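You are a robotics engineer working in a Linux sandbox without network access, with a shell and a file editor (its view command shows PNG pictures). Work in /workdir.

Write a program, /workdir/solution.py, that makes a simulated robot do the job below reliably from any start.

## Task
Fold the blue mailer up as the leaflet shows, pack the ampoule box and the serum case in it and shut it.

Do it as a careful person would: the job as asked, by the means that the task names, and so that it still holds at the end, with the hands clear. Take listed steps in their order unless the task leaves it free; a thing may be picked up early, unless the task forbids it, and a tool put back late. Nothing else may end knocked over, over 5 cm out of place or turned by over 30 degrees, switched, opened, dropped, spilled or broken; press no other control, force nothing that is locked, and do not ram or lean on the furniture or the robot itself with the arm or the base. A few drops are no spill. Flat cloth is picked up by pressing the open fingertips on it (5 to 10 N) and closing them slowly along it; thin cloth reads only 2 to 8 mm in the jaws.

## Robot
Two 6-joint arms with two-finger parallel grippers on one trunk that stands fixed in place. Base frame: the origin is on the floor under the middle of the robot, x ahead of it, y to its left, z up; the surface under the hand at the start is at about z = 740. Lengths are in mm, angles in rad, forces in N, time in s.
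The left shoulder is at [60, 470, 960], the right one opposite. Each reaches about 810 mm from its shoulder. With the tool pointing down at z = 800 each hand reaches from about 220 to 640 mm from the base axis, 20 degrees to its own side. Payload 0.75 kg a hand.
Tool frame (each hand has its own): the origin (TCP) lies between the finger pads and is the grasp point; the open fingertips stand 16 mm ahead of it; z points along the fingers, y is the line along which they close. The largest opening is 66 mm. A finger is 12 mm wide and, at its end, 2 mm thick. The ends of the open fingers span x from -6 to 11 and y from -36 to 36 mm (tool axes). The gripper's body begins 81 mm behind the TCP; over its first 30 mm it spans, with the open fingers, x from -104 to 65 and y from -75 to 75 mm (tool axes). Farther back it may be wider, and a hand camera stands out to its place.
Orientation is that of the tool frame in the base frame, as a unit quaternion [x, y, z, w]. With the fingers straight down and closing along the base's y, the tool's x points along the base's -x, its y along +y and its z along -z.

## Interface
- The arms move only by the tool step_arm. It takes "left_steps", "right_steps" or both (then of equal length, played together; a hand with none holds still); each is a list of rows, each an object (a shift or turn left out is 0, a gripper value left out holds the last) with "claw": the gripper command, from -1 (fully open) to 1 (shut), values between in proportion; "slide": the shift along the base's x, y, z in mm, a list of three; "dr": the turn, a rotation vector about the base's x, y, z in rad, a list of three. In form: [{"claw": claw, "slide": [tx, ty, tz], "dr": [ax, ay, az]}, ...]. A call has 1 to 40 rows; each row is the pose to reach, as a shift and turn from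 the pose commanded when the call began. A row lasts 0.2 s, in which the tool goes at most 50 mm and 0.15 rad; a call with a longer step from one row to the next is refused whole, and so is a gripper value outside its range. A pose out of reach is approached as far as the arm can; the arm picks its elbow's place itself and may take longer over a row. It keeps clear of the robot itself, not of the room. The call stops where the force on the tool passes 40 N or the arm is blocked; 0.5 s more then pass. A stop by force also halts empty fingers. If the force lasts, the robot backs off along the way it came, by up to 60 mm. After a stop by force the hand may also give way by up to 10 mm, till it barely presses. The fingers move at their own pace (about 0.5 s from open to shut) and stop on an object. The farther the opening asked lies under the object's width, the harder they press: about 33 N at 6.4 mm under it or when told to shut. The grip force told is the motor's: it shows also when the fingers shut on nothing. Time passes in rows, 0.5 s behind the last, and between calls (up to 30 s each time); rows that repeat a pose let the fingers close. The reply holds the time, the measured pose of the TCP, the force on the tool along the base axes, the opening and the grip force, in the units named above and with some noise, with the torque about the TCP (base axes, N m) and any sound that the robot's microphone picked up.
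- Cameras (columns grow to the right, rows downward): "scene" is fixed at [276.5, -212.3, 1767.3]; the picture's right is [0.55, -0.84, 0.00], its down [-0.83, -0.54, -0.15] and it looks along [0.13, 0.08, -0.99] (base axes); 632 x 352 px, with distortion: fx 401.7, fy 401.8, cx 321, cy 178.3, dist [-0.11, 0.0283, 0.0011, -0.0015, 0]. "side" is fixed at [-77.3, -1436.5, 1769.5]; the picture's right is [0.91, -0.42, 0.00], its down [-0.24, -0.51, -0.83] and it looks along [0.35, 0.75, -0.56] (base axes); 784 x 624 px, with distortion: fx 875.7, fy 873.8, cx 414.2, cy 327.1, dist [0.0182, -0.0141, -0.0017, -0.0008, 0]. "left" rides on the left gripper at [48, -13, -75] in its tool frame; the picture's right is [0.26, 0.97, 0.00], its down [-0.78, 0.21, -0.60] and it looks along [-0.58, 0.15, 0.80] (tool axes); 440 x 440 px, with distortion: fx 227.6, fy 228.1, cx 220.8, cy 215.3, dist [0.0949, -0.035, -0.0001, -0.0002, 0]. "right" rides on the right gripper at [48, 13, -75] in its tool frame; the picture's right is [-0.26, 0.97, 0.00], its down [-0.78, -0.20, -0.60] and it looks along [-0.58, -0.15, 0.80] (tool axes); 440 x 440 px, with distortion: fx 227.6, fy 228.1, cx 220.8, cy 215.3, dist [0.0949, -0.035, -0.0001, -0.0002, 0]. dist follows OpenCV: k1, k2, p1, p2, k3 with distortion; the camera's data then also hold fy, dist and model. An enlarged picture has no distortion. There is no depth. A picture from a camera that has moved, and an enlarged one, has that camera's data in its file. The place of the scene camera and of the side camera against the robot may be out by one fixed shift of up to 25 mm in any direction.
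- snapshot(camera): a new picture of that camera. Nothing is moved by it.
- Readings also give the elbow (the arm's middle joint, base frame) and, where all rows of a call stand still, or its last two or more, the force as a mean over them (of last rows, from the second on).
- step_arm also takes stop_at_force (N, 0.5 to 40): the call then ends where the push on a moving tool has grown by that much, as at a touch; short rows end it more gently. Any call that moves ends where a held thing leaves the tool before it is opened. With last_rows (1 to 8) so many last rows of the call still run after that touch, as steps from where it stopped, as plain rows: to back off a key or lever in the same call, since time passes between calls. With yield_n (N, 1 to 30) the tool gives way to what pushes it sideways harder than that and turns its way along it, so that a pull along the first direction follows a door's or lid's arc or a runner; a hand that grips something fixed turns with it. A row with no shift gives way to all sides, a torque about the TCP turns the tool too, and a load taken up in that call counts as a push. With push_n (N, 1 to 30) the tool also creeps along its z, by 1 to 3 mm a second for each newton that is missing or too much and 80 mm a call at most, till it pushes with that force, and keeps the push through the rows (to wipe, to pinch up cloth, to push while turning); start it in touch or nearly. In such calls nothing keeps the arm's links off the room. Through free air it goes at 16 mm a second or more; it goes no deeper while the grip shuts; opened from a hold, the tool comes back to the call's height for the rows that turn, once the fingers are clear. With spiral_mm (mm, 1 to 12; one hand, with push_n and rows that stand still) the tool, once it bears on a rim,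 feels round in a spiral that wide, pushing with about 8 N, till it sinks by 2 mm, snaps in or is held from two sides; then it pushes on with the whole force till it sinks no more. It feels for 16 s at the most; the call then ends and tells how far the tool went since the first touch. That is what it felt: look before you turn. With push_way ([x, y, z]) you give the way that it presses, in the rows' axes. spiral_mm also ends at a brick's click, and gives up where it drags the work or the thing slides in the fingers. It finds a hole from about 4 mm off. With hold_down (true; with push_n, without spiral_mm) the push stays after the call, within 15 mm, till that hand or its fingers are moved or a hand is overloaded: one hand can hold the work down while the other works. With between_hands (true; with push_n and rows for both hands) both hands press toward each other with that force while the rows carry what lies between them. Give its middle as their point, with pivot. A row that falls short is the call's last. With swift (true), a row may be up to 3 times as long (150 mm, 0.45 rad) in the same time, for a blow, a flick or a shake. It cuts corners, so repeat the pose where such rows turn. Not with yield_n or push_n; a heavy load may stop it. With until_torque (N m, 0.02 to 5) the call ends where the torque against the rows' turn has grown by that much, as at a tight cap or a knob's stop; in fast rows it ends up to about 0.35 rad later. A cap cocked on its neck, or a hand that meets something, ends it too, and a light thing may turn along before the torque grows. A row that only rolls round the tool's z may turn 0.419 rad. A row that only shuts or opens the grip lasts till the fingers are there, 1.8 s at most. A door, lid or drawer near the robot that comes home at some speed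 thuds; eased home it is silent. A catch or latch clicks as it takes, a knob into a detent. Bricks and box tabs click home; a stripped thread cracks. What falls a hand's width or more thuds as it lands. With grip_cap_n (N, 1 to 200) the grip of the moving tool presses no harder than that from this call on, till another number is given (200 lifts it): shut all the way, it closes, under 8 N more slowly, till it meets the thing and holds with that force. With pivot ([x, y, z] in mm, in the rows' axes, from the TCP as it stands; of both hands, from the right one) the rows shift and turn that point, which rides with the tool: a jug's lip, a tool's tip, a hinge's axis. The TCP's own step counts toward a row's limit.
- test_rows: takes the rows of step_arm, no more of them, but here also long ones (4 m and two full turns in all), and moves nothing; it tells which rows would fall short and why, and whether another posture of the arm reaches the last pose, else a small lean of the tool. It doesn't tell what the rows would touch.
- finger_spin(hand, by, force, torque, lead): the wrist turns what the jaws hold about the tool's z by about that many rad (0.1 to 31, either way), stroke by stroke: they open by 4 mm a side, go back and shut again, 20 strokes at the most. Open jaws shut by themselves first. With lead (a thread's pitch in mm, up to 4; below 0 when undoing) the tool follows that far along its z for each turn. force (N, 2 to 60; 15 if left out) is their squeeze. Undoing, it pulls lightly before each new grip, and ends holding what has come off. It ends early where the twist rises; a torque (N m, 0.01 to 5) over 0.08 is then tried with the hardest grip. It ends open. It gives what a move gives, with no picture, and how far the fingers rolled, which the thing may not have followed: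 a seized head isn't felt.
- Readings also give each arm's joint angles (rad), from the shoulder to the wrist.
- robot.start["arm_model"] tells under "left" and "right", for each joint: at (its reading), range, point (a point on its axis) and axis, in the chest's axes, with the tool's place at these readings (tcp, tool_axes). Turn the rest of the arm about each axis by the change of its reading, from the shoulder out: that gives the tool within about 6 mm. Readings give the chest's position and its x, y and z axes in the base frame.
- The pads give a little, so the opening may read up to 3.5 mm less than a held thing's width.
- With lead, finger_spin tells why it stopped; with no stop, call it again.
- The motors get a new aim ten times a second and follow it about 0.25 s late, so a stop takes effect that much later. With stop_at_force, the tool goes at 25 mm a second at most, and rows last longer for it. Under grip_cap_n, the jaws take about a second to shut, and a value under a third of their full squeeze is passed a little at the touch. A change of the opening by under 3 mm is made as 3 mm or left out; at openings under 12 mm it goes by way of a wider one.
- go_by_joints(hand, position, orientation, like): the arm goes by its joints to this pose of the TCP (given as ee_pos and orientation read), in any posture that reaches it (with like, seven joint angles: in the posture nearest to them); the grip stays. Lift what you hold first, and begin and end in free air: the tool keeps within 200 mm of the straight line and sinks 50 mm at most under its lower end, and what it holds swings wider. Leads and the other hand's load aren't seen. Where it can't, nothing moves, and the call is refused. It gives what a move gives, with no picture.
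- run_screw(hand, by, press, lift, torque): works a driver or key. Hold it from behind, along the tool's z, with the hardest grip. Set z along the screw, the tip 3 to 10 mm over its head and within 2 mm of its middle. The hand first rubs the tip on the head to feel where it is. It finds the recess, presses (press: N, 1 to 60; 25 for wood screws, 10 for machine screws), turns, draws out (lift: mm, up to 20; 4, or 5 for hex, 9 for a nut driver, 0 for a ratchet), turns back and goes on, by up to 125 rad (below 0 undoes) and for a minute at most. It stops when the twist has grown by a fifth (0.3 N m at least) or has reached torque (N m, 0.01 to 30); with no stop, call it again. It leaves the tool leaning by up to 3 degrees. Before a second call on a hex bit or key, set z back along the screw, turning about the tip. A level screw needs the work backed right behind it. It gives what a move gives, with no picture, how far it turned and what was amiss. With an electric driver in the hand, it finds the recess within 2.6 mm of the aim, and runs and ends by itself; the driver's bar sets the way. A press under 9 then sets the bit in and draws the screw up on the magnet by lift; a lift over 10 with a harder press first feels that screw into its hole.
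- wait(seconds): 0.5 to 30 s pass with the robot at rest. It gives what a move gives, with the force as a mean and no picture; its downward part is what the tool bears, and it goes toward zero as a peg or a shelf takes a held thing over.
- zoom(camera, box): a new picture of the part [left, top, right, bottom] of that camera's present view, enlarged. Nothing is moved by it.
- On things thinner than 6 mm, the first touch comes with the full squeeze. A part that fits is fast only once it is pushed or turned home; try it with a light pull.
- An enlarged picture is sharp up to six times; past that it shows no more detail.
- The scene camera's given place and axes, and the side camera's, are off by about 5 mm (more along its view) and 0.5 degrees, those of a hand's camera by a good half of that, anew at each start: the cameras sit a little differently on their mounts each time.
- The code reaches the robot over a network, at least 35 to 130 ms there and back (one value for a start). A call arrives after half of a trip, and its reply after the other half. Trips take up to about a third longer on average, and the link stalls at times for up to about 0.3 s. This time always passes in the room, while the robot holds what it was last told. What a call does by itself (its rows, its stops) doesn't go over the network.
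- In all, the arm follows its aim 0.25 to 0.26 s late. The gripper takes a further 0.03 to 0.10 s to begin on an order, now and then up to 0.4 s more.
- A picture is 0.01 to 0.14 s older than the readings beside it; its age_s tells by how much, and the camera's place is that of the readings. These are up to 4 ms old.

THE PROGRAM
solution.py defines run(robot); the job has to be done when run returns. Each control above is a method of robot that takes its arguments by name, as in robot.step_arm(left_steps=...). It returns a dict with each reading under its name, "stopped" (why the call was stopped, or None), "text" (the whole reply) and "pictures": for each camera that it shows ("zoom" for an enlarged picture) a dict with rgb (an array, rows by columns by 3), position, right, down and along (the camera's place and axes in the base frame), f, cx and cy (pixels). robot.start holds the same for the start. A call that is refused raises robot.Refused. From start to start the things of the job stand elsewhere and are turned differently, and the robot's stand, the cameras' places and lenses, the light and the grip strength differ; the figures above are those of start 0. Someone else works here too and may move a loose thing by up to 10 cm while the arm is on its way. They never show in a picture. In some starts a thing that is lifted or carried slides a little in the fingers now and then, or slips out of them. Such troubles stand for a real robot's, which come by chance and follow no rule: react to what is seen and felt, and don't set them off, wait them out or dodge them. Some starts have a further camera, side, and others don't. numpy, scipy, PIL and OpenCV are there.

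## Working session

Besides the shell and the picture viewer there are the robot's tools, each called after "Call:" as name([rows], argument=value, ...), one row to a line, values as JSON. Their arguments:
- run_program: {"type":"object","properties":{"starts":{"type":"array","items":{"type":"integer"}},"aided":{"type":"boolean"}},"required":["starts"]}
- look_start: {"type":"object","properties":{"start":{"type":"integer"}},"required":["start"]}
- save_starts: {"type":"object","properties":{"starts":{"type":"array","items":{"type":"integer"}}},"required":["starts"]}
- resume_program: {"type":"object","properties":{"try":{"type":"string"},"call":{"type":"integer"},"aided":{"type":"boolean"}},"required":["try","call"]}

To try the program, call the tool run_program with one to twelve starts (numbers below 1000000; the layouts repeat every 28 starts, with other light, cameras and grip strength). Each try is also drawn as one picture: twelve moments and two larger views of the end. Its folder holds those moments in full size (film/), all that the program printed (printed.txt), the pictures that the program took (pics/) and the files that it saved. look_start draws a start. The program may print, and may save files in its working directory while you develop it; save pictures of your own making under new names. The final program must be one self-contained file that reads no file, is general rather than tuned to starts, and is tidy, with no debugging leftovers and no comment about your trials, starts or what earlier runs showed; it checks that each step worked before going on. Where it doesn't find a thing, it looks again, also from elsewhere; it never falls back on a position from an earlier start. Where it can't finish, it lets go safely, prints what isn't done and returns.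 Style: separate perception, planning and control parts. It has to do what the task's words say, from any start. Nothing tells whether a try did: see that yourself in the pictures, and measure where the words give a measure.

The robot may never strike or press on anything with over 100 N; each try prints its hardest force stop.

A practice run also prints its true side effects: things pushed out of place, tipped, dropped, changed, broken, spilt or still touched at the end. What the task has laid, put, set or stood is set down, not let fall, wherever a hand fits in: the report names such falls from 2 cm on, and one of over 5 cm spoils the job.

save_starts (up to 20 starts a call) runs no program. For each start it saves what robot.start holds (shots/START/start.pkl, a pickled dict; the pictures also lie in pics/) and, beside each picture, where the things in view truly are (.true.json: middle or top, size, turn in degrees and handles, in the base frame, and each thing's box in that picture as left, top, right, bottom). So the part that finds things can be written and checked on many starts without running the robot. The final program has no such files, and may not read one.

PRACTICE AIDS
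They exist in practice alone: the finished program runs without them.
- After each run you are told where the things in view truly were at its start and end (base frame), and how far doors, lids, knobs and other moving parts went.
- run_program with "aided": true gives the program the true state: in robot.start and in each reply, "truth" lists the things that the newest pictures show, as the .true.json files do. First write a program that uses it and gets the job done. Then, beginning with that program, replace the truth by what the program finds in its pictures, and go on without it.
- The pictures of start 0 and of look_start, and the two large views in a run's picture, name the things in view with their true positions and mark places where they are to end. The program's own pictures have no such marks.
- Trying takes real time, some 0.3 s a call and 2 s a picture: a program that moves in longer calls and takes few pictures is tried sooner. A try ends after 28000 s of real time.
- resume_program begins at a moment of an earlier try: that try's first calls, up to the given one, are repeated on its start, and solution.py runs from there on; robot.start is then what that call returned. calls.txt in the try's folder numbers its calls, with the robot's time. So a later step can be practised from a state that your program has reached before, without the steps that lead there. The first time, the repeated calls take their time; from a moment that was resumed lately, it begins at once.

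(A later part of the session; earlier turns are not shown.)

View /workdir/runs/082_start76/film.png

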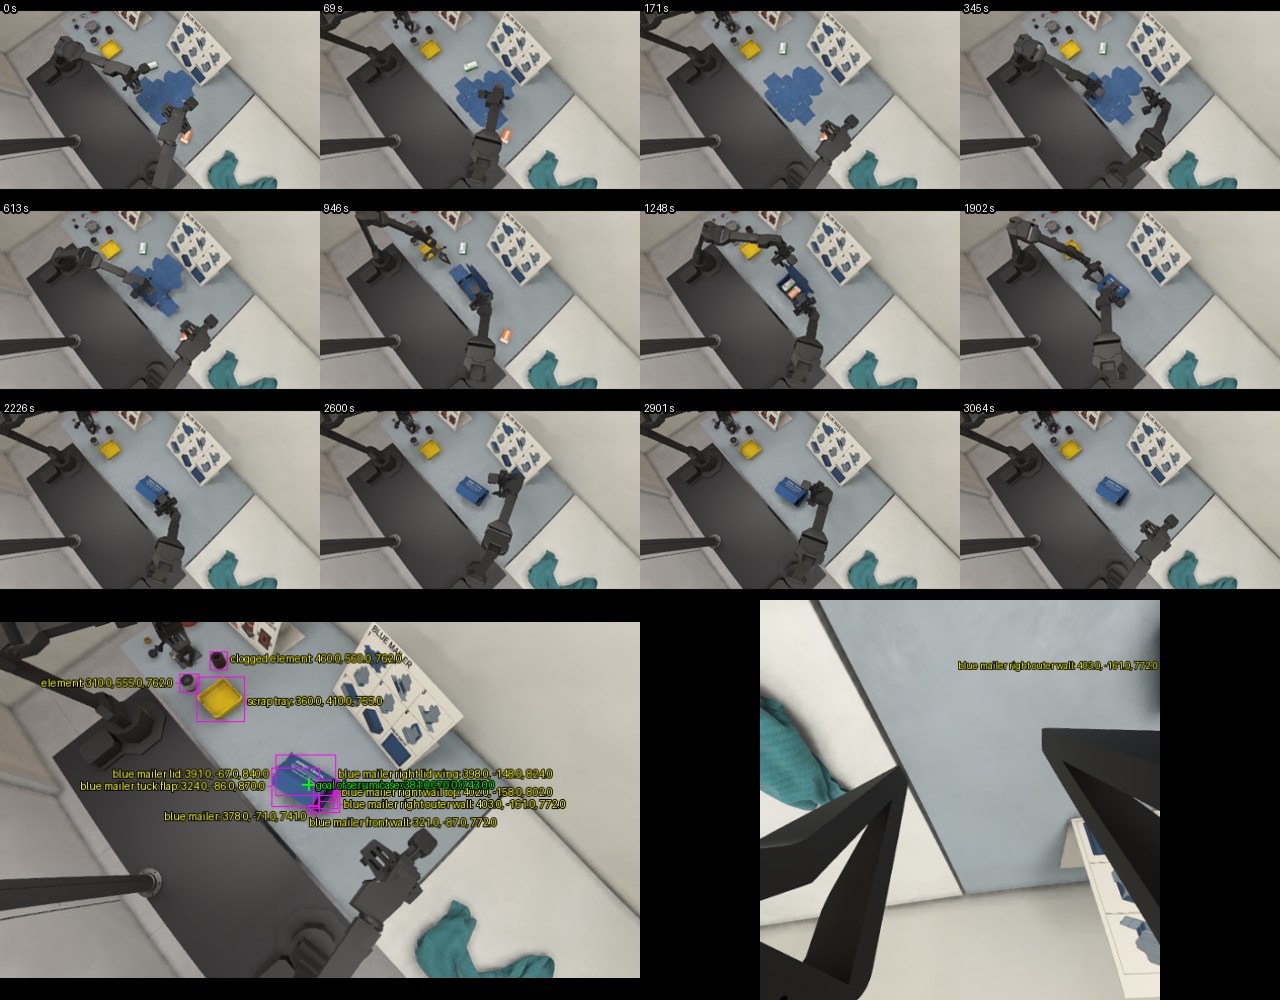

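View /workdir/runs/082_start87/film.png

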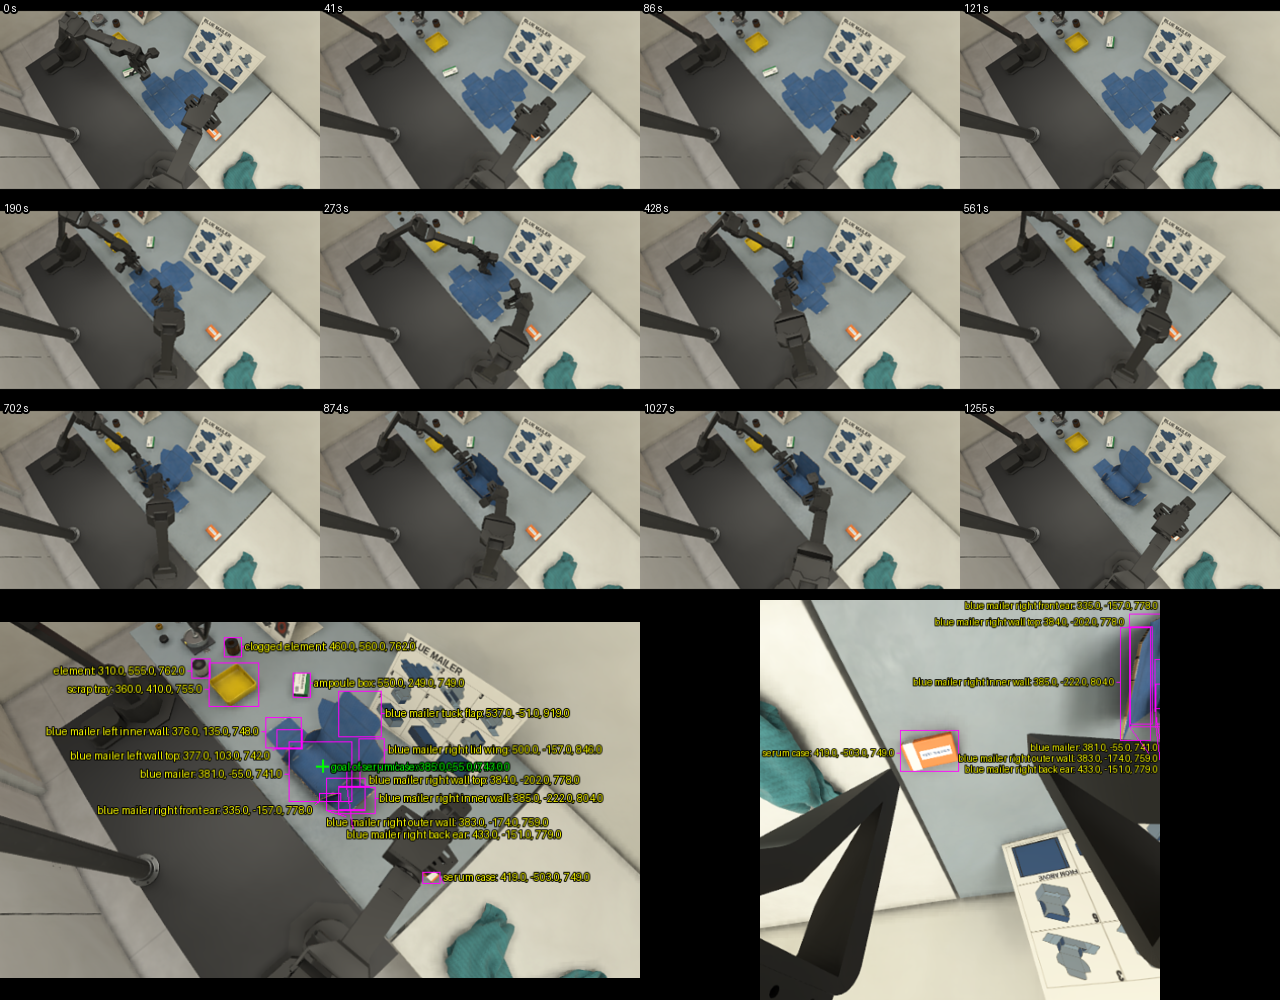

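View /workdir/runs/082_start107/film.png

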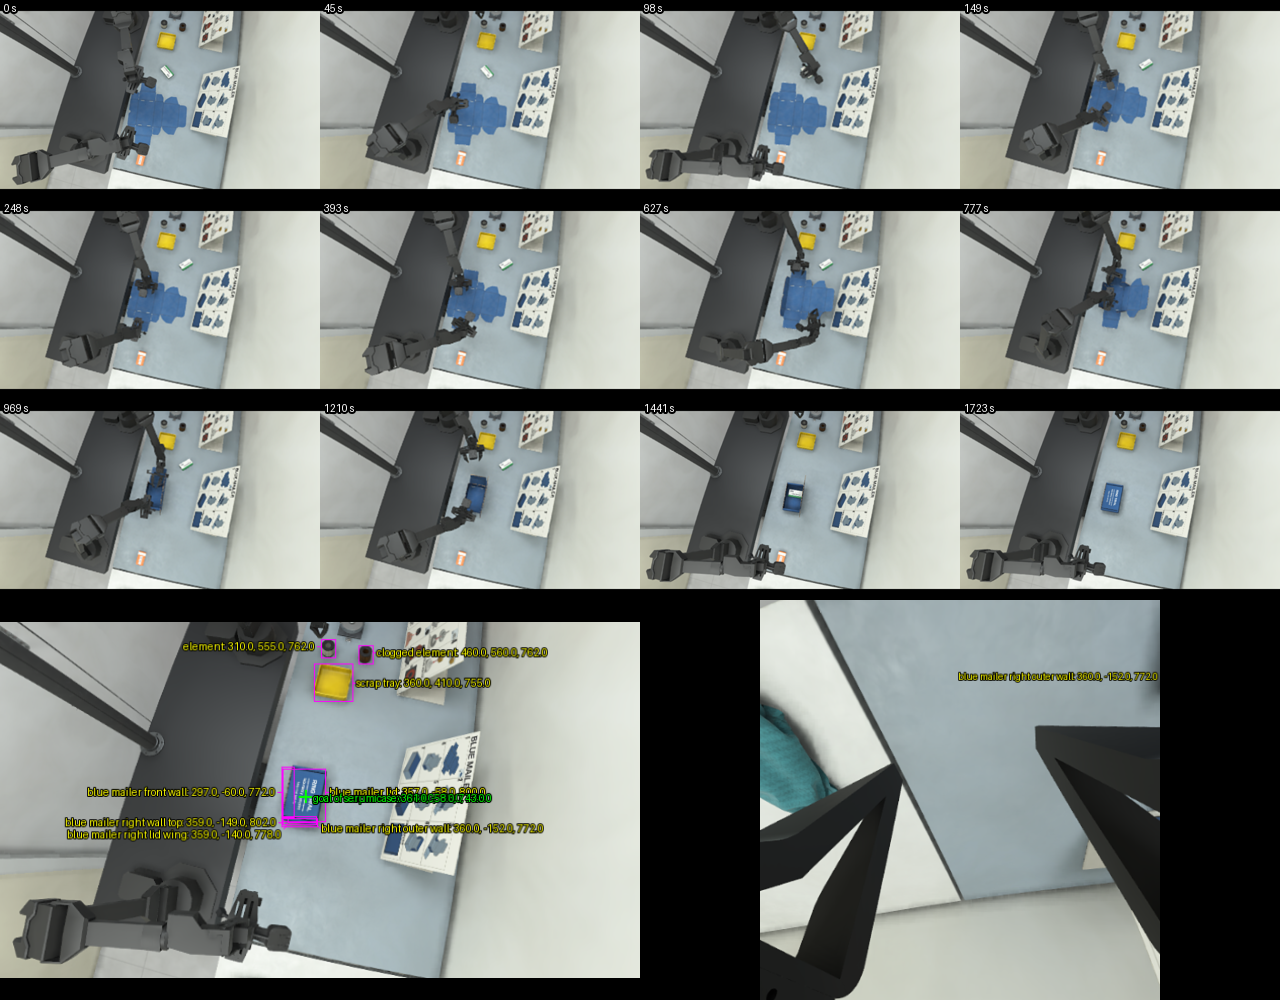

